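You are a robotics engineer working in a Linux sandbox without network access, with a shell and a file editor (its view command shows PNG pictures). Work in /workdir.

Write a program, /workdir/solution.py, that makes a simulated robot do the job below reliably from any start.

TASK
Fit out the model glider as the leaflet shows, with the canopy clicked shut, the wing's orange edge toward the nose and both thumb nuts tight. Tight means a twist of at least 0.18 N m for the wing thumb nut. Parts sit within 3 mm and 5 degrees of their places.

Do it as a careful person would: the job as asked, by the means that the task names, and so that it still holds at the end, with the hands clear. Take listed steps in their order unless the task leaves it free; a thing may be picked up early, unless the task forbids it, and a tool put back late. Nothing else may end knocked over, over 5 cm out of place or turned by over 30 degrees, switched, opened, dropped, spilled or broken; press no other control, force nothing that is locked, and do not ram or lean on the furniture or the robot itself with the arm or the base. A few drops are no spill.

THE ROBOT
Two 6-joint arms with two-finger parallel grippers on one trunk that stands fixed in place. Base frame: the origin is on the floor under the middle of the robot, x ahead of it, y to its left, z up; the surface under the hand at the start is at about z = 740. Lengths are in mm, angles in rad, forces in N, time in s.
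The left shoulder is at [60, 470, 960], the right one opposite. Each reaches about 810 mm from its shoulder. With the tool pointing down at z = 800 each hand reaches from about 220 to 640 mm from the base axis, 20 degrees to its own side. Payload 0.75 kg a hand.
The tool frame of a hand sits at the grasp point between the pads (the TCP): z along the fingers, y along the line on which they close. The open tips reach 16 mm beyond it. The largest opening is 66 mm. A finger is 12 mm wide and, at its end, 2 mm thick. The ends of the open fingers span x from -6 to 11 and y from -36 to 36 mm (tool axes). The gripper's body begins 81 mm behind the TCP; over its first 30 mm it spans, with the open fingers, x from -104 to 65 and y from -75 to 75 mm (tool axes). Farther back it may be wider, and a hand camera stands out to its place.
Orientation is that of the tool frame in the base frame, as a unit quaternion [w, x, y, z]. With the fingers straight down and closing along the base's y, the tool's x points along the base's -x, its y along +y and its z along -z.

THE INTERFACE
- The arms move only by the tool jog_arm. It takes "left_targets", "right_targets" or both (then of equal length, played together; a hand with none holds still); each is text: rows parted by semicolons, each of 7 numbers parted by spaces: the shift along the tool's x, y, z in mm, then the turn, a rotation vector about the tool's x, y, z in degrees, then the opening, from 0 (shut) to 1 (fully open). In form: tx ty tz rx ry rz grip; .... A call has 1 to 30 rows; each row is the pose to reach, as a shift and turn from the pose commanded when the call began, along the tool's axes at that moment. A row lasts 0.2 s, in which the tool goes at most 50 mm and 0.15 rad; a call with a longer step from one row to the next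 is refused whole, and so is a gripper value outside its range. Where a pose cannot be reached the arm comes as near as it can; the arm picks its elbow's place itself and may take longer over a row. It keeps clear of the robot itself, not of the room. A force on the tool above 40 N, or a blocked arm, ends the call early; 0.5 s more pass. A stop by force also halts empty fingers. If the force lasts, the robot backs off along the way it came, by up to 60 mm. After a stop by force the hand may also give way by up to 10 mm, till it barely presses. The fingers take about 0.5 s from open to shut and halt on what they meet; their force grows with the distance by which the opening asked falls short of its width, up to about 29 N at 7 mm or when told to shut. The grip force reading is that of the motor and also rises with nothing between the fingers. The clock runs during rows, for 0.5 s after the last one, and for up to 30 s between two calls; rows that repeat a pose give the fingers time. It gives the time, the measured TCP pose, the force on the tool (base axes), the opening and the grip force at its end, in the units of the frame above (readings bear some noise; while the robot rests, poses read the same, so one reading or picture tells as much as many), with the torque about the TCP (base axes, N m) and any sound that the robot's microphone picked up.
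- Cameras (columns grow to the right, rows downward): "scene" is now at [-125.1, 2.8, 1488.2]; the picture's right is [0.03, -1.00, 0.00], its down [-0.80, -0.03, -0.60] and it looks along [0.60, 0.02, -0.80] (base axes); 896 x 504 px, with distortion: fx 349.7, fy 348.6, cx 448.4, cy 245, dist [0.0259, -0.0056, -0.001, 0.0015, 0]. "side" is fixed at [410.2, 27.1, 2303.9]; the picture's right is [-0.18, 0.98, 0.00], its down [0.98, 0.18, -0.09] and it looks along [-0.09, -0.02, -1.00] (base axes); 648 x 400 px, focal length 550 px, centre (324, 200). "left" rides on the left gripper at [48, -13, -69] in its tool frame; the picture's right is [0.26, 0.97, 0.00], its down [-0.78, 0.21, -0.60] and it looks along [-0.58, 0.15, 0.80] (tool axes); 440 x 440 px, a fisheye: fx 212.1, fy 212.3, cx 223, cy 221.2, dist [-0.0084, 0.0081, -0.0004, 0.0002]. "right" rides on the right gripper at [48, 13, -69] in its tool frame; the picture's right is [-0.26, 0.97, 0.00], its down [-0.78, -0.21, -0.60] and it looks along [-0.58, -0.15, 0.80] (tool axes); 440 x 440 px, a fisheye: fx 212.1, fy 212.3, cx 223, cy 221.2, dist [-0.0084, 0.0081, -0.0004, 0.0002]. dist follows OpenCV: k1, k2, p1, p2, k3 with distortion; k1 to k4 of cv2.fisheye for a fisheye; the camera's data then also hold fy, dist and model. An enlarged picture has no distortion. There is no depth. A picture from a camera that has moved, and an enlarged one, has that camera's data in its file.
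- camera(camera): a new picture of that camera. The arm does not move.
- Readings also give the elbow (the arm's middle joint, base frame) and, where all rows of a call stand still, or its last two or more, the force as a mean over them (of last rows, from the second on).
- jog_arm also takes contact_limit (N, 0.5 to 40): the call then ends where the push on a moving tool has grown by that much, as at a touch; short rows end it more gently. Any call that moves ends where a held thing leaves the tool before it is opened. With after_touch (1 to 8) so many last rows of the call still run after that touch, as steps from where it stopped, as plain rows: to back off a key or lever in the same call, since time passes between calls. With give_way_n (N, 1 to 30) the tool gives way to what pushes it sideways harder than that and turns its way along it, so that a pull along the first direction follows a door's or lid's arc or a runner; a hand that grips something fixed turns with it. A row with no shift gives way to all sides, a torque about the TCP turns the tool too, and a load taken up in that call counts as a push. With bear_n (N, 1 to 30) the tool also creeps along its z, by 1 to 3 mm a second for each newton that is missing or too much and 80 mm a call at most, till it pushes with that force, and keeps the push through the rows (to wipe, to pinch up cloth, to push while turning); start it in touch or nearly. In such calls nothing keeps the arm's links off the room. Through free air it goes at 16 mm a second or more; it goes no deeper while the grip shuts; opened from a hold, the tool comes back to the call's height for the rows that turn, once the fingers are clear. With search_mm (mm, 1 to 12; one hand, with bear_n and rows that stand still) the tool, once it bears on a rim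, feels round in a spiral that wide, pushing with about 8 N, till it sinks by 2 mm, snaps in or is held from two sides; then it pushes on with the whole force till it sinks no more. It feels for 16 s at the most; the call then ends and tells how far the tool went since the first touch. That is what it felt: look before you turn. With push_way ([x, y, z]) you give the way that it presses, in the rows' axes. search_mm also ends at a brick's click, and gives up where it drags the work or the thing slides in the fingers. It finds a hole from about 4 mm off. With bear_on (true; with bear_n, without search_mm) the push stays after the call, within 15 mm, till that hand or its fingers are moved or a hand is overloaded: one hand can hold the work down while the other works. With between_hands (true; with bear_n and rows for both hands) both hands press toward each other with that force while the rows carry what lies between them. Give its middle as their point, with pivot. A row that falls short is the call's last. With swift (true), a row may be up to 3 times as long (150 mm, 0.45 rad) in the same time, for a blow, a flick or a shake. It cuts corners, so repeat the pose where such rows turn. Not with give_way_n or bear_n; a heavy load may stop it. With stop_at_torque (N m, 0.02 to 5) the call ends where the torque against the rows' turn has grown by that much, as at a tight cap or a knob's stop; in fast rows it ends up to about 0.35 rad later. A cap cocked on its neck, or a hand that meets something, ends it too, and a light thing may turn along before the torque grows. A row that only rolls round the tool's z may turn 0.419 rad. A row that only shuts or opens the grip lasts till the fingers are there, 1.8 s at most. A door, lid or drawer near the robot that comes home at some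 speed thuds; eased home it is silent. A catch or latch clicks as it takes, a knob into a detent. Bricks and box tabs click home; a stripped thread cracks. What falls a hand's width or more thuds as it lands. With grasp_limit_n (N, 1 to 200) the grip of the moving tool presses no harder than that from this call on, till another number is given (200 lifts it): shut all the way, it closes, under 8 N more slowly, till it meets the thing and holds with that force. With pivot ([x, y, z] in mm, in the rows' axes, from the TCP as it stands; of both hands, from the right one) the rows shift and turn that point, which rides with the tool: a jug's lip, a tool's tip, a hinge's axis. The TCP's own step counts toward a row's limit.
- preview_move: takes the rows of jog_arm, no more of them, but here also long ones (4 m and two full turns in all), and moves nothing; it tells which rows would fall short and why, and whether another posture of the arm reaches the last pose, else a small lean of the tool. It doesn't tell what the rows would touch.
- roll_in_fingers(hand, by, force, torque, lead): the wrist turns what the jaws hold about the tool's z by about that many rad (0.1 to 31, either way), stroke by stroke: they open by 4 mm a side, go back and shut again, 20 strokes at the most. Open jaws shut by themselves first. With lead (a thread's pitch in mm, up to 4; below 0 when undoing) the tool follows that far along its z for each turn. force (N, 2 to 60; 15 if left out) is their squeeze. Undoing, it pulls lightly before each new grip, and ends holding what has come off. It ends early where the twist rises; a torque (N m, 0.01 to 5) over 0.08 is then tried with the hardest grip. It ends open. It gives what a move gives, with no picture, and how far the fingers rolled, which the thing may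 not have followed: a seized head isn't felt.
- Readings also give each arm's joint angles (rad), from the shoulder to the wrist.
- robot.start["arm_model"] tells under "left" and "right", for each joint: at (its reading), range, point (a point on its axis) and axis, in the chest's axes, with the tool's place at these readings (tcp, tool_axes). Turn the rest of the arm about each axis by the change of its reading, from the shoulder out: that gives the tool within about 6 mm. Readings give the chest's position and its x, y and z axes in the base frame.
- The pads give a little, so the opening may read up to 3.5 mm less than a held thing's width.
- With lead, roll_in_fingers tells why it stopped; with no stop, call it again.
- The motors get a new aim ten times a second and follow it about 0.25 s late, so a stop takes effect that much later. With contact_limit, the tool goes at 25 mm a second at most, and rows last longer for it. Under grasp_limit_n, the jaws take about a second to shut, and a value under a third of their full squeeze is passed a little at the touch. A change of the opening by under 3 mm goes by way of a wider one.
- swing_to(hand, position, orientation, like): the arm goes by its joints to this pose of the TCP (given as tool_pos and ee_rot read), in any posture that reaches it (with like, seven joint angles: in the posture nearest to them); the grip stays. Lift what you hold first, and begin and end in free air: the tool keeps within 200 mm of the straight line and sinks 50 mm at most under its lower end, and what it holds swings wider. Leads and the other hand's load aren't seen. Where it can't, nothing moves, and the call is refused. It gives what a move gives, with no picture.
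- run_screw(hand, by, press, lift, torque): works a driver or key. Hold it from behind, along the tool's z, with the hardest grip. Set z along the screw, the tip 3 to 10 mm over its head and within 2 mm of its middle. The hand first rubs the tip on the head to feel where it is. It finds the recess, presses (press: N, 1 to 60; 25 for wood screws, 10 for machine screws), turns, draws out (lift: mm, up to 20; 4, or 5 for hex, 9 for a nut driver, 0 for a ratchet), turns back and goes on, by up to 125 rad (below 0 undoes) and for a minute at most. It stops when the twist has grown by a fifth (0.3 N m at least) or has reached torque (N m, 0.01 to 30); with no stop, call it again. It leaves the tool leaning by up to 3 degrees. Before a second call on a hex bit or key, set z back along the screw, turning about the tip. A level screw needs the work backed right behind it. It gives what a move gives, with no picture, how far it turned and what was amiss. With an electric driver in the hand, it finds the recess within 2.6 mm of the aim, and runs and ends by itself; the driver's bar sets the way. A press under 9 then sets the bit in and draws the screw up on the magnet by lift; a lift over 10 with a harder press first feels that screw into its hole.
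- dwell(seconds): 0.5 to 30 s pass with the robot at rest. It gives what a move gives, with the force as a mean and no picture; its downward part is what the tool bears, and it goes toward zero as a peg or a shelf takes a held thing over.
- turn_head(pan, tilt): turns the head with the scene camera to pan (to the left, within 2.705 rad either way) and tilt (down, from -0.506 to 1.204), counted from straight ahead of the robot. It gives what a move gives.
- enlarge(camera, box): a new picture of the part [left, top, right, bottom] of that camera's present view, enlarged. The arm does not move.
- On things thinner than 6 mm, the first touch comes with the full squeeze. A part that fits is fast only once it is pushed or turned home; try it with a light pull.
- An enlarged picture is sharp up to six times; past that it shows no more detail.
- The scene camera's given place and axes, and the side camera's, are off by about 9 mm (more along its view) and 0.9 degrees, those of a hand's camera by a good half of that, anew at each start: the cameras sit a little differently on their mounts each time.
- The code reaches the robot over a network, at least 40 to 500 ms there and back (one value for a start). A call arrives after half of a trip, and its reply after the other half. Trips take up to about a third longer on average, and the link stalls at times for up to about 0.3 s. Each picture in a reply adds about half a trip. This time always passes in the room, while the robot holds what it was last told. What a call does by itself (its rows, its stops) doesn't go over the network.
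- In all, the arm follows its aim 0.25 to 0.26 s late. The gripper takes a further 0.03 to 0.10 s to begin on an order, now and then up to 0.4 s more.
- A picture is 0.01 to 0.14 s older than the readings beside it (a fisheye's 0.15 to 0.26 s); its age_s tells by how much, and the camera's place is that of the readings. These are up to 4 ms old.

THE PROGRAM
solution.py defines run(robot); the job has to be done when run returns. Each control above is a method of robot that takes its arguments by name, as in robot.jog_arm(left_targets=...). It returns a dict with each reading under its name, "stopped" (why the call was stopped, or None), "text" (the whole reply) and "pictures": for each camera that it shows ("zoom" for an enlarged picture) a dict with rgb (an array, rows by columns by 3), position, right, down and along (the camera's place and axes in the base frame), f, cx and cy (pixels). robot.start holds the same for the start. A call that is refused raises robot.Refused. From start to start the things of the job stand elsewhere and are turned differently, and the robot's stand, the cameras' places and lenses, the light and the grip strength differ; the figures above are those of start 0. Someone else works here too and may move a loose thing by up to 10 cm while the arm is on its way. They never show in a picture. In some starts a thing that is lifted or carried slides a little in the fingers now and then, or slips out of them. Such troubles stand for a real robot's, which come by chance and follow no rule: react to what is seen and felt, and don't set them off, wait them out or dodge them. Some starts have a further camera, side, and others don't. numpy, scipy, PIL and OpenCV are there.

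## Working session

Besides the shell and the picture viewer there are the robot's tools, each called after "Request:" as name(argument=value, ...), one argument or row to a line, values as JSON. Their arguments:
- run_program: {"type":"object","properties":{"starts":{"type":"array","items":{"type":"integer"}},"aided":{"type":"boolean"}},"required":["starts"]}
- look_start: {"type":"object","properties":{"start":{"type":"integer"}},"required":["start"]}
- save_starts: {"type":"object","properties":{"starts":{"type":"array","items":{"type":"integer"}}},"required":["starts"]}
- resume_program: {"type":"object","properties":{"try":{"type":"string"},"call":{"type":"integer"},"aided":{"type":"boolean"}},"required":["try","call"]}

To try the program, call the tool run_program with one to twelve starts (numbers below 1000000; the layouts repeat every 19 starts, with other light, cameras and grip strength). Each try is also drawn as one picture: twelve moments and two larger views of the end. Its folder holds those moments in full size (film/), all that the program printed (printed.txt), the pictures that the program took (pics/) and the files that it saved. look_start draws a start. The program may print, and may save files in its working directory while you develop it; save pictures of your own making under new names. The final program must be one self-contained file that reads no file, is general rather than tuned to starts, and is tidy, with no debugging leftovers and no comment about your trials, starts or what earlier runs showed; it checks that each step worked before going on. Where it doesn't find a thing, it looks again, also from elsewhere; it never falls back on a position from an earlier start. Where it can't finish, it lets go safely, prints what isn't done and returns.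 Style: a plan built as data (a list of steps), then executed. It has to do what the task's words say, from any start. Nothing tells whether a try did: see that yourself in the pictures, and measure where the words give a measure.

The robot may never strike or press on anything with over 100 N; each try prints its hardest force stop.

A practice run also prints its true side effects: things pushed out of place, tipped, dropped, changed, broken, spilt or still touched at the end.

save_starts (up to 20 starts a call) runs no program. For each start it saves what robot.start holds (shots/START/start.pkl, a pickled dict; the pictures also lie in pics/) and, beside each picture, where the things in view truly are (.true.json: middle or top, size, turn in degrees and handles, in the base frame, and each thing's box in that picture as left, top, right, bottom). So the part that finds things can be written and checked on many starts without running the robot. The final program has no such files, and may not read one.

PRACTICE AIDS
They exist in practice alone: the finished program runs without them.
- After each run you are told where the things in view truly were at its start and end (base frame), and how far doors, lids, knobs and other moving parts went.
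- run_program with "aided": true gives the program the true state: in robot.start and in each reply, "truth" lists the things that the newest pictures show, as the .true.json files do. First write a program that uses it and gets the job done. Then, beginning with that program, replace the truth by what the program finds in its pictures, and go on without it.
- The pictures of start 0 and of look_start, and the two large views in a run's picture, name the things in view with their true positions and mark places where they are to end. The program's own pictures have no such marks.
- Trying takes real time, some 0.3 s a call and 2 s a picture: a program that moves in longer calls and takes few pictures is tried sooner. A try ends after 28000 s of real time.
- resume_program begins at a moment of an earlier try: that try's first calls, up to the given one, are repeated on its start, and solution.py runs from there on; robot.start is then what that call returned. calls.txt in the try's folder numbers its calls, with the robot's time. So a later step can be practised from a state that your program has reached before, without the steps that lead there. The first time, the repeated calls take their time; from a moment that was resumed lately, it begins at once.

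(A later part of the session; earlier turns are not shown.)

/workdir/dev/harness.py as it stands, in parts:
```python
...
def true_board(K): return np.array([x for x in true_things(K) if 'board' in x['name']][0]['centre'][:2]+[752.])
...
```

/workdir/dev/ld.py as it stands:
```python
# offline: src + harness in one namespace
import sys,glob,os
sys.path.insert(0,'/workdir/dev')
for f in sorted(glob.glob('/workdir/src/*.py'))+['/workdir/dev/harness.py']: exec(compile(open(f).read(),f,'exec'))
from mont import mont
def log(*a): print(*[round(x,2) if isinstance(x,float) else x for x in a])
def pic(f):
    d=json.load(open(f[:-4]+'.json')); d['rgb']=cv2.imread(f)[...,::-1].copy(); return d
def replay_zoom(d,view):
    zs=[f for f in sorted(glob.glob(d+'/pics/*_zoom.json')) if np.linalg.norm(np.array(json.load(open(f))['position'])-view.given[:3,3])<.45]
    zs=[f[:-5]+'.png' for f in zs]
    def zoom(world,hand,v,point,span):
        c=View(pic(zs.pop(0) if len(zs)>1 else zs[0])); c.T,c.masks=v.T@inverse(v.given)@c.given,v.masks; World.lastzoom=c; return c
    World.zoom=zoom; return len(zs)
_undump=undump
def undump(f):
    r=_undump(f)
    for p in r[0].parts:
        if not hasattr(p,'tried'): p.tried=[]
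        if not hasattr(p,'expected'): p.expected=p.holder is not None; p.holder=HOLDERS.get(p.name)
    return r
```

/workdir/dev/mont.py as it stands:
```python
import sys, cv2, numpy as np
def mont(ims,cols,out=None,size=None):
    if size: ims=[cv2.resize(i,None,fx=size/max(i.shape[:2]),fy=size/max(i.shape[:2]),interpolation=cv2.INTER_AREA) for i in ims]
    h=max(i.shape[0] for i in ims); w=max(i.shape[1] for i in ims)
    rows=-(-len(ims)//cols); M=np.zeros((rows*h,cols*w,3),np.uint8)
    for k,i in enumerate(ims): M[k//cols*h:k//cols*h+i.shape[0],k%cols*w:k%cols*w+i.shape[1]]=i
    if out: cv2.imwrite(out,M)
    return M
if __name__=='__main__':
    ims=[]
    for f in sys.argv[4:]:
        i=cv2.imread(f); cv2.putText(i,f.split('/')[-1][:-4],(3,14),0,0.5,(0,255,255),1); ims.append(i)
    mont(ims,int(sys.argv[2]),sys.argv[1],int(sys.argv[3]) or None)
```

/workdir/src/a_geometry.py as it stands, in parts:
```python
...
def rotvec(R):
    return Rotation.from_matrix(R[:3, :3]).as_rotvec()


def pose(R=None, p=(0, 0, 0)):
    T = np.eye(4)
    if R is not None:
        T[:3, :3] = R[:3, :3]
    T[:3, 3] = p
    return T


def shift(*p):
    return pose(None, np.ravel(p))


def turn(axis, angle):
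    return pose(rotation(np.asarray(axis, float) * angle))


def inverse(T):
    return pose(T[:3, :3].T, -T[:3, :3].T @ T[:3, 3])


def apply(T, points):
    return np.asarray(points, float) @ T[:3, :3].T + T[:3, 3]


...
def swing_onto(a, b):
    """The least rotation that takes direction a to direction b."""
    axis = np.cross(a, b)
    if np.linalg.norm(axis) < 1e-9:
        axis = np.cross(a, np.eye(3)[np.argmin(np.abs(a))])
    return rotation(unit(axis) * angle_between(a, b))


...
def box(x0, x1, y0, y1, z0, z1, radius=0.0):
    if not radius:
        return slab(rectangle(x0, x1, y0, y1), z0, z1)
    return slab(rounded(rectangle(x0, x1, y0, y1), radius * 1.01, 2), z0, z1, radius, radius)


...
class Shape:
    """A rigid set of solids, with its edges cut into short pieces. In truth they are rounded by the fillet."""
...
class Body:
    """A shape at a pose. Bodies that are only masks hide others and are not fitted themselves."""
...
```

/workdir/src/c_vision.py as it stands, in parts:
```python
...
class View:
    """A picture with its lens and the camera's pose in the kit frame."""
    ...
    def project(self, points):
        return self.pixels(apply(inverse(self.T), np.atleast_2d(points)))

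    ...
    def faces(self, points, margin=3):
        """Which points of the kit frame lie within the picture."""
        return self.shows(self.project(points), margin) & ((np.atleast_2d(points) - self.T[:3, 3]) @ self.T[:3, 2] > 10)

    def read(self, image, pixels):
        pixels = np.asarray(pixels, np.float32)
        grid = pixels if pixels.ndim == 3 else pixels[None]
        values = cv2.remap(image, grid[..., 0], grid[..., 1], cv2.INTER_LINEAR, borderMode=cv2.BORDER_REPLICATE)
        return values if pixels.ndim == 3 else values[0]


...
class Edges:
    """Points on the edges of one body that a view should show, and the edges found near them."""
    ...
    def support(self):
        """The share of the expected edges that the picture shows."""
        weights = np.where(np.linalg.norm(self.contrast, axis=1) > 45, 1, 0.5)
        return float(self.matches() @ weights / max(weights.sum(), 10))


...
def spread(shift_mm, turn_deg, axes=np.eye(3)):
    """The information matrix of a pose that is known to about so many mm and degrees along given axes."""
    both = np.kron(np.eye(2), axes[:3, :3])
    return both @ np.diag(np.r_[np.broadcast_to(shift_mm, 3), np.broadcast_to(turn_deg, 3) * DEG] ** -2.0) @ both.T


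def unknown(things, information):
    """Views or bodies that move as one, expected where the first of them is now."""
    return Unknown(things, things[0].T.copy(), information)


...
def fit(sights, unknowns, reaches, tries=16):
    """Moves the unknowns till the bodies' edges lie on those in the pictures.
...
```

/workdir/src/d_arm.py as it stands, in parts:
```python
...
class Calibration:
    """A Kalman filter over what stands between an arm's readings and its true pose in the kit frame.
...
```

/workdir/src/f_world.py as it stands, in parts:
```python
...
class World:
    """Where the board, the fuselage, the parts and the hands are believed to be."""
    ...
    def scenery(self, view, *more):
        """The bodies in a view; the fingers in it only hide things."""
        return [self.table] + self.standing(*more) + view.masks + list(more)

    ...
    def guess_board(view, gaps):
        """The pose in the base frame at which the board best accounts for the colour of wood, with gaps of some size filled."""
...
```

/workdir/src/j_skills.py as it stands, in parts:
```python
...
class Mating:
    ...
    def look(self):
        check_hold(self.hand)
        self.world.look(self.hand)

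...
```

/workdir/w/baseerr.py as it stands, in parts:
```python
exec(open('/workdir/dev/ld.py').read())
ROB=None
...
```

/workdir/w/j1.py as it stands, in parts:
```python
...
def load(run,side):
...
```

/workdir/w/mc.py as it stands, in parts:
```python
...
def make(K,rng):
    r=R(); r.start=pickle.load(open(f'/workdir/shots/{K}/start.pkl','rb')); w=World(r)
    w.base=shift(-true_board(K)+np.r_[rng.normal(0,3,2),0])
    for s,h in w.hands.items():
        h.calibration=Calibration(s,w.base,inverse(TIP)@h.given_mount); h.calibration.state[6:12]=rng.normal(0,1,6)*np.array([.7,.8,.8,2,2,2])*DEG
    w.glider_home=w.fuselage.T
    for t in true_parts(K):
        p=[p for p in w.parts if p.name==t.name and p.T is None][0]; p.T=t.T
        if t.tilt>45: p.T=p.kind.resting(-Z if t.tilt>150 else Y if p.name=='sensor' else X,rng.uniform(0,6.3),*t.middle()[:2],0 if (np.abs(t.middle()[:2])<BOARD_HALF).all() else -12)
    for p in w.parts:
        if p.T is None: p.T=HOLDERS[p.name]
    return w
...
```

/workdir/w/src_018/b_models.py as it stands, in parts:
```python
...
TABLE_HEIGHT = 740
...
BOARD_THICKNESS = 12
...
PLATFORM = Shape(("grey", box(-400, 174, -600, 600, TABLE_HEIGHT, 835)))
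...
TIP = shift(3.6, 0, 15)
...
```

```bash
cd /workdir && sed -n 1,324p src/c_vision.py
```

```text
# ---------------------------------------------------------------- pictures

CHANNELS = np.array([[0.33, 0.34, 0.33], [0.9, -0.9, 0.0], [0.0, 0.9, -0.9]], np.float32)


class View:
    """A picture with its lens and the camera's pose in the kit frame."""

    def __init__(self, picture):
        self.rgb = picture["rgb"]
        self.given = pose(Rotation.from_matrix(np.c_[picture["right"], picture["down"], picture["along"]]).as_matrix(),
                          picture["position"])
        self.T = self.given
        self.focal = np.array([picture["f"], picture.get("fy", picture["f"])], float)
        self.centre = np.array([picture["cx"], picture["cy"]], float) - 0.5
        self.model = picture.get("model")
        self.dist = np.array(picture.get("dist", [0] * 5), float)
        self.size = np.array(self.rgb.shape[1::-1])
        self.signal = cv2.GaussianBlur(self.rgb.astype(np.float32) @ CHANNELS.T, (0, 0), 0.6)
        self.masks = []

    def pixels(self, points):
        """Pixels of points that are given in the camera's frame."""
        k = self.dist
        if self.model == "fisheye":
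            r = np.maximum(np.hypot(points[:, 0], points[:, 1]), 1e-9)
            t = np.arctan2(r, points[:, 2])
            flat = points[:, :2] * (t * np.polyval([k[3], k[2], k[1], k[0], 1], np.minimum(t * t, 2)) / r)[:, None]
        else:
            x, y = np.clip(points[:, :2] / np.maximum(points[:, 2:], 1e-3), -2, 2).T
            r2 = x * x + y * y
            radial = 1 + r2 * (k[0] + r2 * (k[1] + r2 * k[4]))
            flat = np.c_[x * radial + 2 * k[2] * x * y + k[3] * (r2 + 2 * x * x),
                         y * radial + 2 * k[3] * x * y + k[2] * (r2 + 2 * y * y)]
        return flat * self.focal + self.centre

    def project(self, points):
        return self.pixels(apply(inverse(self.T), np.atleast_2d(points)))

    def scale(self, points):
        """Pixels per mm at points of the kit frame."""
        points = apply(inverse(self.T), np.atleast_2d(points))
        distance = np.linalg.norm(points, axis=1)
        return self.focal[0] / distance * (1 if self.model == "fisheye" else (distance / np.maximum(points[:, 2], 1)) ** 1.5)

    def rays(self, pixels):
        """Unit directions through pixels, in the kit frame."""
        pixels = np.atleast_2d(pixels).astype(float)
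        flat = (pixels - self.centre) / self.focal
        for _ in range(4):
            if self.model == "fisheye":
                t = np.maximum(np.linalg.norm(flat, axis=1, keepdims=True), 1e-9)
                ahead = np.c_[flat * np.sin(t) / t, np.cos(t)]
            else:
                ahead = unit(np.c_[flat, np.ones(len(flat))])
            flat = flat + (pixels - self.pixels(ahead)) / self.focal
        return ahead @ self.T[:3, :3].T

    def at_height(self, pixels, z):
        """Where the rays through pixels meet a level plane."""
        rays = self.rays(pixels)
        return self.T[:3, 3] + rays * ((z - self.T[2, 3]) / np.minimum(rays[:, 2], -1e-3))[:, None]

    def shows(self, pixels, margin=3):
        inside = ((pixels > margin) & (pixels < self.size - 1 - margin)).all(1)
        if self.model == "fisheye":
            inside &= np.linalg.norm((pixels - self.centre) / self.focal, axis=1) < FISHEYE_FIELD
        return inside

    def faces(self, points, margin=3):
        """Which points of the kit frame lie within the picture."""
        return self.shows(self.project(points), margin) & ((np.atleast_2d(points) - self.T[:3, 3]) @ self.T[:3, 2] > 10)

    def read(self, image, pixels):
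        pixels = np.asarray(pixels, np.float32)
        grid = pixels if pixels.ndim == 3 else pixels[None]
        values = cv2.remap(image, grid[..., 0], grid[..., 1], cv2.INTER_LINEAR, borderMode=cv2.BORDER_REPLICATE)
        return values if pixels.ndim == 3 else values[0]


Hits = namedtuple("Hits", "depth body solid colour normal")


def cast(eye, rays, bodies):
    """What each ray from the eye meets first. A body number of -1 stands for nothing."""
    count = len(rays)
    hits = Hits(np.full(count, 1e5), np.full(count, -1), np.full(count, -1), np.full((count, 3), np.nan), np.zeros((count, 3)))
    for number, body in enumerate(bodies):
        origin, ways = apply(inverse(body.T), eye), rays @ body.T[:3, :3]
        toward = body.shape.middles - origin
        ahead = ways @ toward.T
        near = ((toward ** 2).sum(1) - ahead ** 2 < body.shape.radii ** 2) & (ahead > -body.shape.radii)
        for k in np.flatnonzero(near.any(0)):
            solid, which = body.shape.solids[k], np.flatnonzero(near[:, k])
            slope = ways[which] @ solid.planes[:, :3].T + 1e-12
            reach = -(solid.planes[:, :3] @ origin + solid.planes[:, 3]) / slope
            entries = np.where(slope < 0, reach, -np.inf)
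            face = entries.argmax(1)
            enter = entries[np.arange(len(which)), face]
            met = (enter > 0) & (enter < np.where(slope > 0, reach, np.inf).min(1)) & (enter < hits.depth[which])
            which = which[met]
            hits.depth[which], hits.body[which], hits.solid[which] = enter[met], number, k
            hits.colour[which] = COLOURS.get(solid.material, np.nan)
            hits.normal[which] = solid.planes[face[met], :3] @ body.T[:3, :3].T
    return hits


def likeness(steps, contrasts):
    """How well steps in a picture agree with the contrast expected at their point. Shadows change brightness, not tint."""
    steps = unit(steps)
    agreement = np.einsum("nkc,nc->nk", steps, unit(contrasts))
    tint = np.einsum("nkc,nc->nk", steps[..., 1:], unit(contrasts[:, 1:]))
    return np.select([np.linalg.norm(contrasts[:, 1:], axis=1)[:, None] > 38, np.linalg.norm(contrasts, axis=1)[:, None] > 45],
                     [np.clip(0.2 + 0.4 * np.maximum(agreement, 0) + 2.5 * tint, 0, 1), np.clip(0.5 + agreement, 0, 1)], 0.8)


class Edges:
    """Points on the edges of one body that a view should show, and the edges found near them."""

    def __init__(self, view, body, bodies, most=400, spacing=3.0):
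        self.view, self.body = view, body
        shape = body.shape
        everything = np.arange(len(shape.edge_solid))
        to_camera = inverse(view.T) @ body.T
        eye = inverse(to_camera)[:3, 3]
        starts, ends = shape.along_edges(everything, 0.0), shape.along_edges(everything, 1.0)
        facing = np.einsum("nij,nj->ni", shape.edge_normals, eye - starts) > 0
        pieces = np.flatnonzero((facing[:, 0] != facing[:, 1]) | (facing.all(1) & shape.edge_sharp))
        a, b = (view.pixels(apply(to_camera, p[pieces])) for p in (starts, ends))
        lengths = np.linalg.norm(b - a, axis=1) * (view.shows(a) | view.shows(b) | view.shows((a + b) / 2))
        total = np.r_[0, np.cumsum(lengths)]
        marks = np.arange(spacing / 2, total[-1], max(spacing, total[-1] / (2 * most)))
        k = np.searchsorted(total, marks) - 1
        self.pieces, self.fraction = pieces[k], (marks - total[k]) / lengths[k]
        self.points = shape.along_edges(self.pieces, self.fraction)
        tangent = unit(ends - starts)[self.pieces]
        self.uv = view.pixels(apply(to_camera, self.points))
        self.tangent = unit(view.pixels(apply(to_camera, self.points + 0.1 * tangent)) - self.uv)
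        self.across = self.tangent[:, ::-1] * (1, -1)
        self.range = np.linalg.norm(self.points - eye, axis=1)
        self.contrast = np.zeros((len(marks), 3))
        self.keep(view.shows(self.uv))
        if len(self.uv):
            self.keep_visible(bodies)
        self.keep(np.linspace(0, len(self.uv) - 1, min(most, len(self.uv))).astype(int))
        # On a rounded edge the outline runs where the line of sight grazes it; a crease is blurred.
        normals, outline = shape.edge_normals[self.pieces], ~facing[self.pieces].all(1)
        middle = normals.sum(1) / (1 + (normals[:, 0] * normals[:, 1]).sum(1, keepdims=True) + 1e-6)
        grazing = np.cross(unit(ends - starts)[self.pieces], self.points - eye)
        outward = np.where(outline[:, None], grazing * (grazing * middle).sum(1, keepdims=True), middle)
        self.points = self.points + shape.fillet * (unit(outward) - middle)
        self.uv = view.pixels(apply(to_camera, self.points))
        self.noise = np.hypot(0.8, np.where(outline, 0.35, 0.35 + 0.3 * shape.fillet) * view.scale(apply(body.T, self.points)))

    def keep(self, which):
        for name in ("pieces", "fraction", "points", "uv", "tangent", "across", "range", "contrast"):
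            setattr(self, name, getattr(self, name)[which])

    def keep_visible(self, bodies):
        """Keeps the points that nothing hides and that have unlike surfaces on their two sides."""
        view, count = self.view, len(self.uv)
        sides = np.vstack([self.uv + 0.8 * self.across, self.uv - 0.8 * self.across, self.uv])
        hits = cast(view.T[:3, 3], view.rays(sides), bodies)
        depth, body, solid, colour, normal = (h.reshape(3, count, *h.shape[1:]) for h in hits)
        own = (body[:2] == bodies.index(self.body)) & (solid[:2] == self.body.shape.edge_solid[self.pieces])
        masked = np.array([b.mask for b in bodies] + [False])[body].any(0)
        lit = np.nan_to_num(colour[:2]) * (0.8 + 0.2 * normal[:2, :, 2:])
        self.contrast = np.where(np.isnan(colour[:2]).any(0), 0, lit[0] - lit[1]) @ CHANNELS.T
        # Steel mirrors its surroundings, so there is no telling how bright it is.
        self.contrast[(colour[:2] == COLOURS["steel"]).all(2).any(0), 0] = 0
        unlike = (~(colour[0] == colour[1]).all(1) & ((solid[0] != solid[1]) | (body[0] != body[1]))
                  | ((normal[0] * normal[1]).sum(1) < 0.7) | (np.abs(depth[0] - depth[1]) > 4))
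        dark = (colour[:2].max(2) < 60).all(0)
        self.keep(own.any(0) & ~masked & ~dark & unlike & (depth[2] > self.range - 0.7))

    def search(self, reach):
        """Finds up to four steps in the picture across each point, within reach pixels."""
        offsets = np.arange(-reach - 1.0, reach + 1.1, 0.5)
        line = self.uv[:, None] + self.across[:, None] * offsets[:, None]
        profile = sum(self.view.read(self.view.signal, line + s * self.tangent[:, None]) for s in (-1.3, 0, 1.3)) / 3
        slope = profile[:, 2:] - profile[:, :-2]
        size = np.linalg.norm(slope, axis=2)
        expected = np.linalg.norm(self.contrast, axis=1, keepdims=True)
        merit = likeness(slope, self.contrast)
        left, mid, right = size[:, :-2], size[:, 1:-1], size[:, 2:]
        peaks = np.where((mid >= left) & (mid > right) & (mid > 2.5), mid, 0)
        place = offsets[2:-2] + 0.25 * np.clip((right - left) / np.maximum(2 * mid - left - right, 1e-6), -1, 1)
        strength = merit[:, 1:-1] * peaks ** 2 / (peaks ** 2 + np.maximum(6, 0.08 * expected) ** 2)
        peaks = peaks * merit[:, 1:-1]
        strength *= (peaks / (peaks.max(1, keepdims=True) + 1e-6)) ** 0.25
        best = np.argsort(-strength, axis=1)[:, :4]
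        return np.take_along_axis(place, best, 1), np.take_along_axis(strength, best, 1)

    def slopes(self, unknowns):
        """How the points move across their edges, in pixels, with the twist of each unknown."""
        points = apply(self.body.T, self.points)
        moves = np.stack([((self.view.project(points + 0.05 * axis) - self.uv) * self.across).sum(1) for axis in (X, Y, Z)], 1) / 0.05
        return np.hstack([((self.body in u.things) - (self.view in u.things))
                          * np.c_[moves, np.cross(points - u.things[0].T[:3, 3], moves)] for u in unknowns])

    def matches(self):
        """For each point, how well it lies on an edge of the picture."""
        if not len(self.uv):
            return np.zeros(0)
        found, strength = self.search(3)
        return (strength / (1 + (found / (1.5 * self.noise[:, None])) ** 2) ** 2).max(1)

    def support(self):
        """The share of the expected edges that the picture shows."""
        weights = np.where(np.linalg.norm(self.contrast, axis=1) > 45, 1, 0.5)
        return float(self.matches() @ weights / max(weights.sum(), 10))


class Gradients:
    """A blurred map of the edges in a view, over which the outline of a body can be slid."""

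    def __init__(self, view, cell):
        self.view = view
        blurred = cv2.GaussianBlur(view.signal, (0, 0), 0.6 * cell)
        self.maps = [cv2.Sobel(blurred, cv2.CV_32F, *order) * (cell / 4) for order in ((1, 0), (0, 1))]
        self.offsets = cell * np.mgrid[-12:13, -12:13].reshape(2, -1).T

    def slide(self, edges):
        """How well the edges match at best, and the offset in pixels at which they do."""
        if len(edges.uv) < 10:
            return 0.0, np.zeros(2)
        slopes = np.stack([self.view.read(m, edges.uv[:, None] + self.offsets) for m in self.maps], 1)
        across, along = (np.einsum("na,nakc->nkc", np.float32(way), slopes) for way in (edges.across, edges.tangent))
        clear = np.linalg.norm(edges.contrast, axis=1) > 45
        agreement = np.einsum("nkc,nc->nk", unit(across), np.float32(unit(edges.contrast)))
        strength, aside = (across ** 2).sum(2), (along ** 2).sum(2)
        merit = strength / (strength + 8 * aside + 12 ** 2) * np.where(clear[:, None], np.clip(0.4 + agreement, 0, 1), 1)
        scores = np.average(merit, 0, np.where(clear, 1, 0.5))
        return float(scores.max()), self.offsets[scores.argmax()]


Unknown = namedtuple("Unknown", "things prior information")


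def spread(shift_mm, turn_deg, axes=np.eye(3)):
    """The information matrix of a pose that is known to about so many mm and degrees along given axes."""
    both = np.kron(np.eye(2), axes[:3, :3])
    return both @ np.diag(np.r_[np.broadcast_to(shift_mm, 3), np.broadcast_to(turn_deg, 3) * DEG] ** -2.0) @ both.T


def unknown(things, information):
    """Views or bodies that move as one, expected where the first of them is now."""
    return Unknown(things, things[0].T.copy(), information)


class Matching:
    """The task of laying edge points on the edges found near them, linear in the twists of the unknowns.

    Priors have long tails, so that a clear picture can overrule them.
    """
    OVERLAP = 4.0

    def __init__(self, edges, unknowns, reach):
        self.reach = reach
        self.found, self.strength = (np.vstack(a).astype(np.float32) for a in zip(*(e.search(reach) for e in edges)))
        self.slopes = np.vstack([e.slopes(unknowns) for e in edges])
        self.noise = np.concatenate([e.noise for e in edges]).astype(np.float32)
        self.home = np.concatenate([twist_between(u.things[0].T, u.prior) for u in unknowns])
        self.information = block_diag(*[u.information for u in unknowns])

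    def nearest(self, steps, tolerance, some=slice(None)):
        """For each step and point: the distance to the likeliest edge, its closeness, and its worth."""
        apart = self.found[some] - (steps @ self.slopes[some].T).astype(np.float32)[..., None]
        closeness = 1 / (1 + (apart / np.maximum(tolerance, self.noise[some])[:, None]) ** 2)
        worth = self.strength[some] * closeness
        best = worth.argmax(2)[..., None]
        return [np.take_along_axis(a, best, 2)[..., 0] for a in (apart, closeness, worth)]

    def surprise(self, steps):
        away = steps - self.home
        return (away @ self.information * away).reshape(len(steps), -1, 6).sum(2)

    def score(self, steps, tolerance, some=slice(None)):
        worth = self.nearest(steps, tolerance, some)[2].mean(1) * len(self.noise) / (2 * self.OVERLAP)
        return worth - 5 * np.log1p(self.surprise(steps) / 4).sum(1)

    def starts(self, count):
        """The best of many random steps that keep the points within reach."""
        random = np.random.default_rng(0)
        within = self.slopes.T @ self.slopes / len(self.slopes) / (0.6 * self.reach) ** 2
        spreads = [np.linalg.cholesky(np.linalg.inv(self.information / wide + within)) for wide in (1, 3, 9)]
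        steps = np.vstack([random.standard_normal((400, len(within))) @ spread.T for spread in spreads])
        some = slice(None, None, len(self.noise) // 200 + 1)
        return steps[np.argsort(-self.score(steps, self.reach / 5, some))[:count]]

    def solve(self, tries):
        """The best twists of the unknowns, and the information that the edges give about them."""
        steps = np.zeros((1, len(self.home)))
        if tries:
            steps = np.vstack([steps, self.starts(tries)])
        for tolerance in np.geomspace(max(self.reach / 4, 1.5), self.reach / 12, 7).astype(np.float32):
            apart, closeness, worth = self.nearest(steps, tolerance)
            weighted = self.slopes.T * (worth * closeness / np.maximum(tolerance, self.noise) ** 2 / self.OVERLAP)[:, None]
            seen = weighted @ self.slopes
            prior = self.information * np.repeat(np.minimum(1, 10 / (4 + self.surprise(steps))), 6, 1)[..., None]
            steps = steps + np.linalg.solve(seen + prior, weighted @ apart[..., None] + prior @ (self.home - steps)[..., None])[..., 0]
        best = self.score(steps, tolerance).argmax()
        return steps[best], seen[best]


def fit(sights, unknowns, reaches, tries=16):
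    """Moves the unknowns till the bodies' edges lie on those in the pictures.

    A sight is a view, the bodies whose edges count in it, and all bodies that may hide them.
    Returns the information that the pictures gave about the unknowns.
    """
    seen = np.zeros((6 * len(unknowns),) * 2)
    for reach in reaches:
        edges = [Edges(view, body, bodies) for view, counted, bodies in sights for body in counted]
        edges = [e for e in edges if len(e.uv)]
        if not edges:
            break
        step, seen = Matching(edges, unknowns, reach).solve(tries if reach > 4 else 0)
        for u, twist in zip(unknowns, step.reshape(-1, 6)):
            pivot = shift(u.things[0].T[:3, 3])
            motion = nudge(pivot, twist) @ inverse(pivot)
            for thing in u.things:
                thing.T = motion @ thing.T
    return seen
```

```bash
cd /workdir && ls shots | wc -l && sed -n 1,30p src/b_models.py && cat > w/stand.py <<'EOF'
exec(open('/workdir/dev/ld.py').read())
from multiprocessing import Pool
class R: pass
STAND=Shape(("grey", box(-400, 170, -600, 600, TABLE_HEIGHT, 833)))
def one(K):
    r=R(); r.start=pickle.load(open(f'/workdir/shots/{K}/start.pkl','rb')); w=World(r)
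    self=w; picture=r.start['pictures']['scene']
    view, kit, results = View(picture), [self.board, self.fuselage], []
    for guess in [T @ shift(0, along, 0) for T in [self.guess_board(view, gaps) for gaps in (0, 60, 120)] for along in (0, -25, 25)]:
        view.T, view.masks = inverse(guess) @ view.given, [Body(PLATFORM, inverse(guess), mask=True)]
        fit([(view, kit, self.scenery(view))], [unknown([view] + view.masks, spread((25, 25, 10), (1, 1, 2)))], (10, 6, 4, 3))
        results.append((np.mean([self.support(body, view) for body in kit]), view.T))
    support, view.T = max(results, key=lambda r: r[0])
    seen, eye = view.given @ inverse(view.T), view.given[:3, 3]
    place = eye + swing_onto(seen[:3, 2], Z) @ (seen[:3, 3] - eye)
    base = inverse(pose(turn(Z, rotvec(seen)[2]), (*place[:2], TABLE_HEIGHT + BOARD_THICKNESS)))
    view.masks=[]
    stand=Body(STAND,base)
    fit([(view,[stand],[w.table,w.board,stand])],[unknown([stand],spread((15,15,0.1),(0.01,0.01,1)))],(15,8,3))
    tb=true_board(K)
    def edge(T): return [round(float(apply(T,(170,y+tb[1],833))[0]+tb[0]),1) for y in (-300,0,300)]
    return K,K%19,round(support,2),edge(base),edge(stand.T),round(Edges(view,stand,[w.table,w.board,stand]).support(),2),(stand.T[:3,3]+stand.T[:3,:3]@tb).round(1)
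Ks=sorted(int(k) for k in os.listdir('/workdir/shots') if k.isdigit())
with Pool(4) as p:
    for r in p.imap(one,Ks): print(*r,flush=True)
EOF
nproc; OMP_NUM_THREADS=1 timeout 560 python3 w/stand.py
```

```text
59
# ---------------------------------------------------------------- the kit and the hands

COLOURS = dict(wood=(200, 160, 100), table=(150, 143, 136), white=(220, 215, 205), grey=(70, 70, 70),
               mat=(48, 47, 46), black=(35, 33, 32), hole=(25, 22, 20), finger=(22, 20, 18), orange=(205, 90, 30),
               red=(170, 35, 30), blue=(55, 85, 160), green=(50, 120, 65), gold=(200, 165, 75), steel=(128, 124, 116))
FISHEYE_FIELD = 1.06
TABLE_HEIGHT = 740
BOARD_HALF = np.array([135, 430])
BOARD_THICKNESS = 12

TABLE = Shape(("table", box(-222, 500, -535, 740, -40, -BOARD_THICKNESS - 0.02)),
              ("mat", box(-195, 163, -200, 177, -20, -BOARD_THICKNESS - 0.01)))
BOARD = Shape(
    ("wood", box(-135, 135, -429.5, 429.5, -BOARD_THICKNESS, 0, 1.5)),
    *[("black", box(-128, -72, y - 5, y + 5, 0, 10, 1)) for y in (-110, 110)],
    *[("black", box(x - 5, x + 5, -295, -245, 0, 10, 1)) for x in (0, 80)],
    ("grey", box(-110, -70, -410, -310, 0, 10)),
    *[("hole", disc((-90, y, 10), 5.1)) for y in (-390, -330)],
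    ("black", box(75, 105, 310, 322, 0, 50, 1.5)),
    ("steel", lathe([(322, 5.5), (344, 5.5)], (90, 0, 34), Y, 12)))

# The platform that the robot stands on, in the base frame.
PLATFORM = Shape(("grey", box(-400, 174, -600, 600, TABLE_HEIGHT, 835)))

DECK = 75
AXIS = 57.7


def below_deck(corners):
    return np.minimum(corners, (np.inf, np.inf, DECK - 0.3))
2
0 0 0.62 [176.5, 174.9, 173.2] [178.1, 178.2, 178.3] 0.66 [ 8.2  6.1 -0. ]
1 1 0.6 [176.1, 173.8, 171.6] [178.7, 179.0, 179.3] 0.57 [ 9.   5.9 -0. ]
2 2 0.59 [164.3, 164.2, 164.2] [180.1, 177.9, 175.8] 0.64 [ 7.9 -5.5  0. ]
3 3 0.57 [178.0, 174.6, 171.3] [177.9, 178.2, 178.5] 0.73 [ 8.2 -4.3  0. ]
4 4 0.64 [160.9, 156.9, 152.9] [177.7, 177.6, 177.6] 0.72 [ 7.6  3.8 -0. ]
5 5 0.6 [186.5, 186.5, 186.6] [178.4, 178.5, 178.5] 0.51 [ 8.5 -5.7  0. ]
6 6 0.62 [176.1, 170.4, 164.7] [178.0, 178.0, 177.9] 0.68 [ 8.   4.9 -0. ]
7 7 0.64 [174.2, 172.8, 171.3] [177.8, 177.8, 177.7] 0.65 [ 7.8  4.6 -0. ]
8 8 0.62 [162.9, 165.8, 168.6] [177.7, 177.7, 177.6] 0.72 [ 7.7  4.1 -0. ]
9 9 0.6 [164.8, 169.4, 174.1] [178.3, 178.3, 178.3] 0.5 [ 8.3 -5.3 -0. ]
10 10 0.62 [167.8, 172.1, 176.5] [175.1, 177.8, 180.5] 0.65 [7.8 3.5 0. ]
11 11 0.63 [173.5, 173.6, 173.7] [178.1, 177.9, 177.7] 0.69 [ 7.9 -4.3  0. ]
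12 12 0.63 [176.0, 175.7, 175.3] [178.2, 178.1, 178.1] 0.69 [ 8.1 -5.3  0. ]
13 13 0.63 [166.2, 167.5, 168.8] [178.0, 178.0, 178.1] 0.73 [ 8.   4.6 -0. ]
14 14 0.52 [166.8, 167.1, 167.3] [179.0, 179.4, 179.9] 0.5 [ 9.4 -6.4  0. ]
15 15 0.62 [173.9, 174.6, 175.4] [178.1, 178.1, 178.0] 0.66 [ 8.1  5.5 -0. ]
16 16 0.62 [164.7, 160.8, 156.8] [178.8, 178.9, 178.9] 0.72 [ 8.9  4.9 -0. ]
17 17 0.64 [160.6, 163.1, 165.7] [178.0, 177.9, 177.8] 0.62 [ 7.9 -4.4 -0. ]
18 18 0.62 [158.3, 162.4, 166.5] [177.8, 177.8, 177.8] 0.62 [ 7.8 -4.2  0. ]
53 15 0.61 [182.1, 182.4, 182.8] [178.2, 178.1, 178.1] 0.63 [ 8.1 -5.2  0. ]
100 5 0.54 [171.5, 172.4, 173.4] [178.4, 178.4, 178.4] 0.46 [ 8.4 -4.6  0. ]
101 6 0.61 [174.7, 179.1, 183.6] [178.6, 178.8, 178.9] 0.63 [ 8.8 -5.6  0. ]
102 7 0.62 [175.4, 175.7, 176.0] [178.0, 178.1, 178.2] 0.66 [ 8.1  4.7 -0. ]
103 8 0.59 [159.4, 156.4, 153.3] [177.9, 177.8, 177.7] 0.68 [ 7.8  4.2 -0. ]
104 9 0.59 [167.8, 169.1, 170.3] [178.6, 178.6, 178.7] 0.55 [ 8.6 -5.3  0. ]
105 10 0.62 [177.2, 175.5, 173.8] [175.4, 178.0, 180.6] 0.72 [8.  4.5 0. ]
106 11 0.61 [169.4, 166.5, 163.6] [178.2, 178.3, 178.4] 0.76 [ 8.3 -5.2 -0. ]
107 12 0.61 [179.8, 178.8, 177.9] [177.9, 177.8, 177.8] 0.7 [ 7.8 -4.4  0. ]
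108 13 0.64 [161.5, 164.6, 167.7] [177.8, 177.7, 177.7] 0.64 [ 7.7 -3.7  0. ]
109 14 0.6 [169.4, 167.4, 165.3] [177.9, 177.9, 178.0] 0.49 [7.9 4.8 0. ]
110 15 0.65 [174.8, 176.4, 177.9] [177.7, 177.6, 177.5] 0.67 [ 7.6  4.1 -0. ]
111 16 0.64 [182.5, 187.1, 191.7] [180.7, 180.8, 180.8] 0.74 [10.8  6.3  0. ]
112 17 0.62 [180.0, 174.9, 169.8] [177.9, 177.9, 177.9] 0.65 [ 7.9  4.6 -0. ]
113 18 0.64 [171.6, 170.5, 169.3] [177.8, 177.9, 178.0] 0.64 [ 7.9  5.  -0. ]
114 0 0.63 [180.3, 179.0, 177.7] [177.7, 177.7, 177.6] 0.74 [ 7.7 -4.2  0. ]
115 1 0.6 [168.5, 172.2, 176.0] [178.2, 178.3, 178.5] 0.56 [ 8.3  5.  -0. ]
116 2 0.62 [178.6, 178.0, 177.4] [180.1, 177.9, 175.7] 0.59 [ 7.9 -5.4  0. ]
117 3 0.56 [187.4, 183.5, 179.7] [178.0, 178.2, 178.3] 0.73 [ 8.2  4.9 -0. ]
118 4 0.62 [178.3, 180.3, 182.4] [178.1, 178.0, 178.0] 0.72 [ 8.  -5.2  0. ]
119 5 0.54 [174.8, 178.3, 181.7] [179.1, 179.2, 179.3] 0.48 [9.2 6.9 0. ]
120 6 0.59 [176.0, 177.1, 178.1] [178.3, 178.4, 178.4] 0.72 [ 8.4 -5.5 -0. ]
121 7 0.6 [163.8, 165.8, 167.9] [177.9, 177.9, 177.9] 0.7 [ 7.9 -4.7  0. ]
122 8 0.61 [179.3, 180.9, 182.4] [177.9, 178.0, 178.2] 0.64 [8.  4.9 0. ]
123 9 0.52 [180.1, 178.4, 176.7] [177.8, 178.1, 178.4] 0.5 [8.1 4.5 0. ]
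124 10 0.65 [173.4, 176.3, 179.3] [175.4, 177.9, 180.4] 0.71 [7.9 4.1 0. ]
125 11 0.63 [166.4, 164.0, 161.5] [178.0, 177.9, 177.9] 0.81 [ 7.9 -3.7  0. ]
126 12 0.65 [179.0, 178.1, 177.1] [177.6, 177.6, 177.6] 0.76 [ 7.6 -4.4  0. ]
127 13 0.6 [174.9, 168.5, 162.0] [178.0, 178.0, 178.0] 0.66 [8.  5.1 0. ]
128 14 0.54 [165.1, 164.1, 163.1] [178.0, 178.0, 178.0] 0.55 [ 8.  -3.5  0. ]
129 15 0.62 [175.1, 172.5, 169.9] [177.8, 177.8, 177.9] 0.68 [ 7.8  4.2 -0. ]
130 16 0.63 [166.9, 169.5, 172.2] [178.6, 179.0, 179.3] 0.8 [ 9.   6.7 -0. ]
131 17 0.63 [182.9, 178.7, 174.6] [178.3, 178.2, 178.0] 0.69 [ 8.2 -4.4  0. ]
132 18 0.55 [152.7, 154.9, 157.2] [177.6, 177.6, 177.5] 0.63 [ 7.6 -4.4  0. ]
133 0 0.63 [164.8, 169.9, 175.1] [177.8, 177.8, 177.7] 0.71 [ 7.8 -4.3  0. ]
134 1 0.58 [160.2, 165.3, 170.3] [178.2, 178.2, 178.3] 0.54 [ 8.2 -4.1  0. ]
135 2 0.5 [161.8, 163.5, 165.3] [180.2, 177.6, 174.9] 0.68 [ 7.6 -5.2  0. ]
136 3 0.52 [164.3, 168.3, 172.2] [178.2, 178.3, 178.4] 0.81 [ 8.3 -4.   0. ]
137 4 0.58 [169.0, 171.4, 173.9] [178.1, 178.2, 178.4] 0.71 [ 8.2 -4.6  0. ]
138 5 0.57 [172.8, 170.8, 168.9] [179.1, 179.5, 179.8] 0.54 [ 9.5 -6.1 -0. ]
```

```bash
cd /workdir && cat > w/stand2.py <<'EOF'
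exec(open('/workdir/dev/ld.py').read())
class R: pass
tiles=[]
for K in (12,107,126,1):
    r=R(); r.start=pickle.load(open(f'/workdir/shots/{K}/start.pkl','rb')); w=World(r); tb=true_board(K); base=shift(-tb)
    for cam in ('left','right'):
        h=w.hands[cam]; w.base=base; h.calibration=Calibration(cam,base,inverse(TIP)@h.given_mount)
        v=w.look(h,View(r.start['pictures'][cam])); 
        im=cv2.resize(v.rgb[...,::-1],None,fx=2,fy=2,interpolation=cv2.INTER_CUBIC)
        for (x,z),c in (((170,833),(0,255,0)),((178,833),(0,0,255)),((170,850),(255,0,0))):
            P=apply(base,np.array([(x,y,z) for y in range(-600,600,12)],float)); P=P[v.faces(P)]
            for u in v.project(P): cv2.circle(im,tuple(((u+.5)*2).astype(int)),1,c,-1)
        log(K,cam,w.seen,(v.T[:3,3]+tb).round()); tiles.append(im[:440])
cv2.imwrite('/workdir/w/stand2.png',np.vstack([np.hstack(tiles[i:i+2]) for i in (0,2)]))
EOF
python3 w/stand2.py
```

```text
12 left 0.51 [ 307.   35. 1060.]
12 right 0.6 [ 359. -284. 1115.]
107 left 0.55 [ 304.   36. 1074.]
107 right None [ 415. -366. 1091.]
126 left 0.5 [ 303.   62. 1070.]
126 right 0.5 [ 281. -243. 1143.]
1 left 0.49 [ 279.  110. 1112.]
1 right 0.5 [ 249. -162. 1175.]
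```

View /workdir/w/stand2.png

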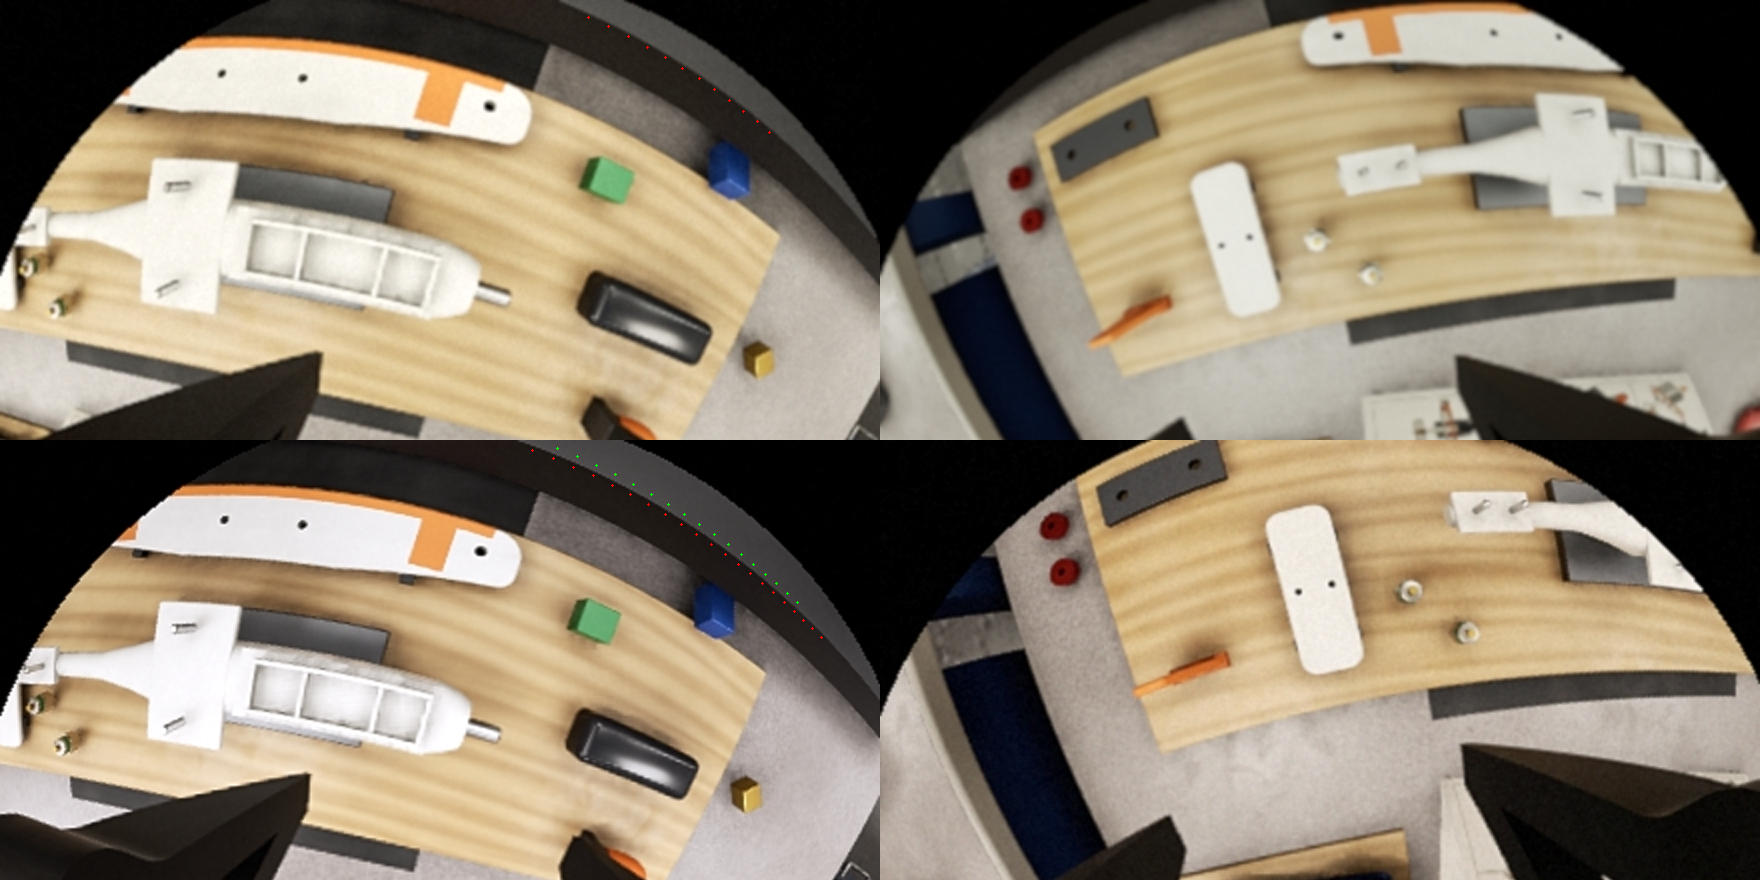

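```bash
cd /workdir && cat runs/024_start217/printed.txt | cut -c1-200; head -5 runs/024_start217/calls.txt; grep -v "jog_arm$\|dwell$\|camera$\|enlarge$" runs/024_start217/calls.txt | head; ls runs/024_start217/film; ls runs/024_start217/pics | wc -l; cat runs/024_start217/pics/$(ls runs/024_start217/pics | grep right.json | tail -1)
```

```text
Couldn't put the near thumb nut on: no hand can bring the nut to its place.
Couldn't put the near thumb nut on: the right hand was stopped on its way (stopped in row 24 (right hand): the force on the tool passed its limit at 40 N (the readings are from after the stop); the co
Couldn't put the near thumb nut on: the nut won't go into its place.
The glider is fitted out.
1 5.8 s jog_arm
2 7.4 s jog_arm
3 8.5 s dwell
4 8.7 s camera
5 10.9 s jog_arm
00_0s.png
01_56s.png
02_109s.png
03_176s.png
04_272s.png
05_425s.png
06_690s.png
07_856s.png
08_1064s.png
09_1313s.png
10_1625s.png
11_1955s.png
612
{"position": [412.7, -50.0, 931.4], "right": [-0.4083, -0.9127, 0.016], "down": [-0.74, 0.3413, 0.5795], "along": [-0.5345, 0.2247, -0.8148], "f": 212.1, "cx": 223.0, "cy": 221.2, "fy": 212.3, "dist": [-0.0084, 0.0081, -0.0004, 0.0002], "model": "fisheye", "age_s": 0.176}
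```

View /workdir/runs/024_start217/film.png

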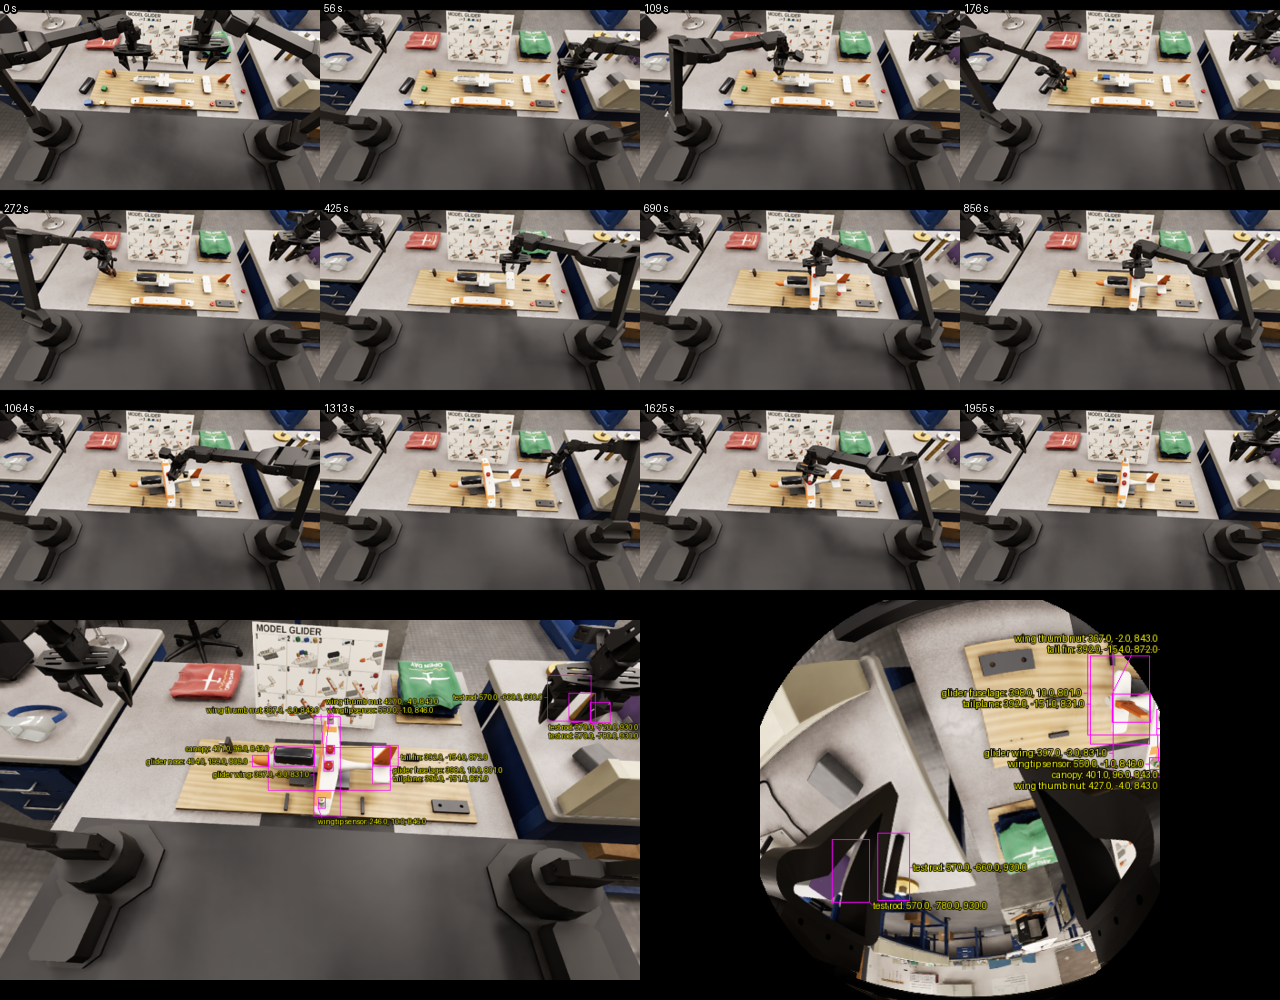

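```bash
cd /workdir && cat > w/seq.py <<'EOF'
import sys,glob,json,cv2,numpy as np
d,t0,t1=sys.argv[1],float(sys.argv[2]),float(sys.argv[3]); mode=sys.argv[4] if len(sys.argv)>4 else 'wide'
calls=[l.split() for l in open(d+'/calls.txt')]
cams=[(int(c[0]),float(c[1]),c[3]) for c in calls if c[3] in('camera','enlarge')]
fs=sorted(glob.glob(d+'/pics/*.png'),key=lambda f:int(f.split('/')[-1].split('_')[0])); fs=[f for f in fs if not f.split('/')[-1].startswith('000')]
print(len(cams),len(fs)); tiles=[]
for (n,t,k),f in zip(cams,fs):
    if t0<=t<=t1 and (mode=='all' or (k=='camera')==(mode=='wide')):
        j=json.load(open(f[:-4]+'.json')); im=cv2.resize(cv2.imread(f),(250,250),interpolation=cv2.INTER_AREA)
        cv2.putText(im,'%d %.0fs %s'%(n,t,f.split('/')[-1][:-4]),(2,12),0,.42,(0,255,255),1); cv2.putText(im,str(np.round(j['position']).astype(int)),(2,245),0,.42,(0,255,255),1); tiles.append(im)
tiles=tiles[:42]
while len(tiles)%7: tiles.append(np.zeros_like(tiles[0]))
cv2.imwrite('/workdir/w/seq.png',np.vstack([np.hstack(tiles[i:i+7]) for i in range(0,len(tiles),7)]))
EOF
python3 w/seq.py runs/024_start217 830 1400
```

```text
302 302
```

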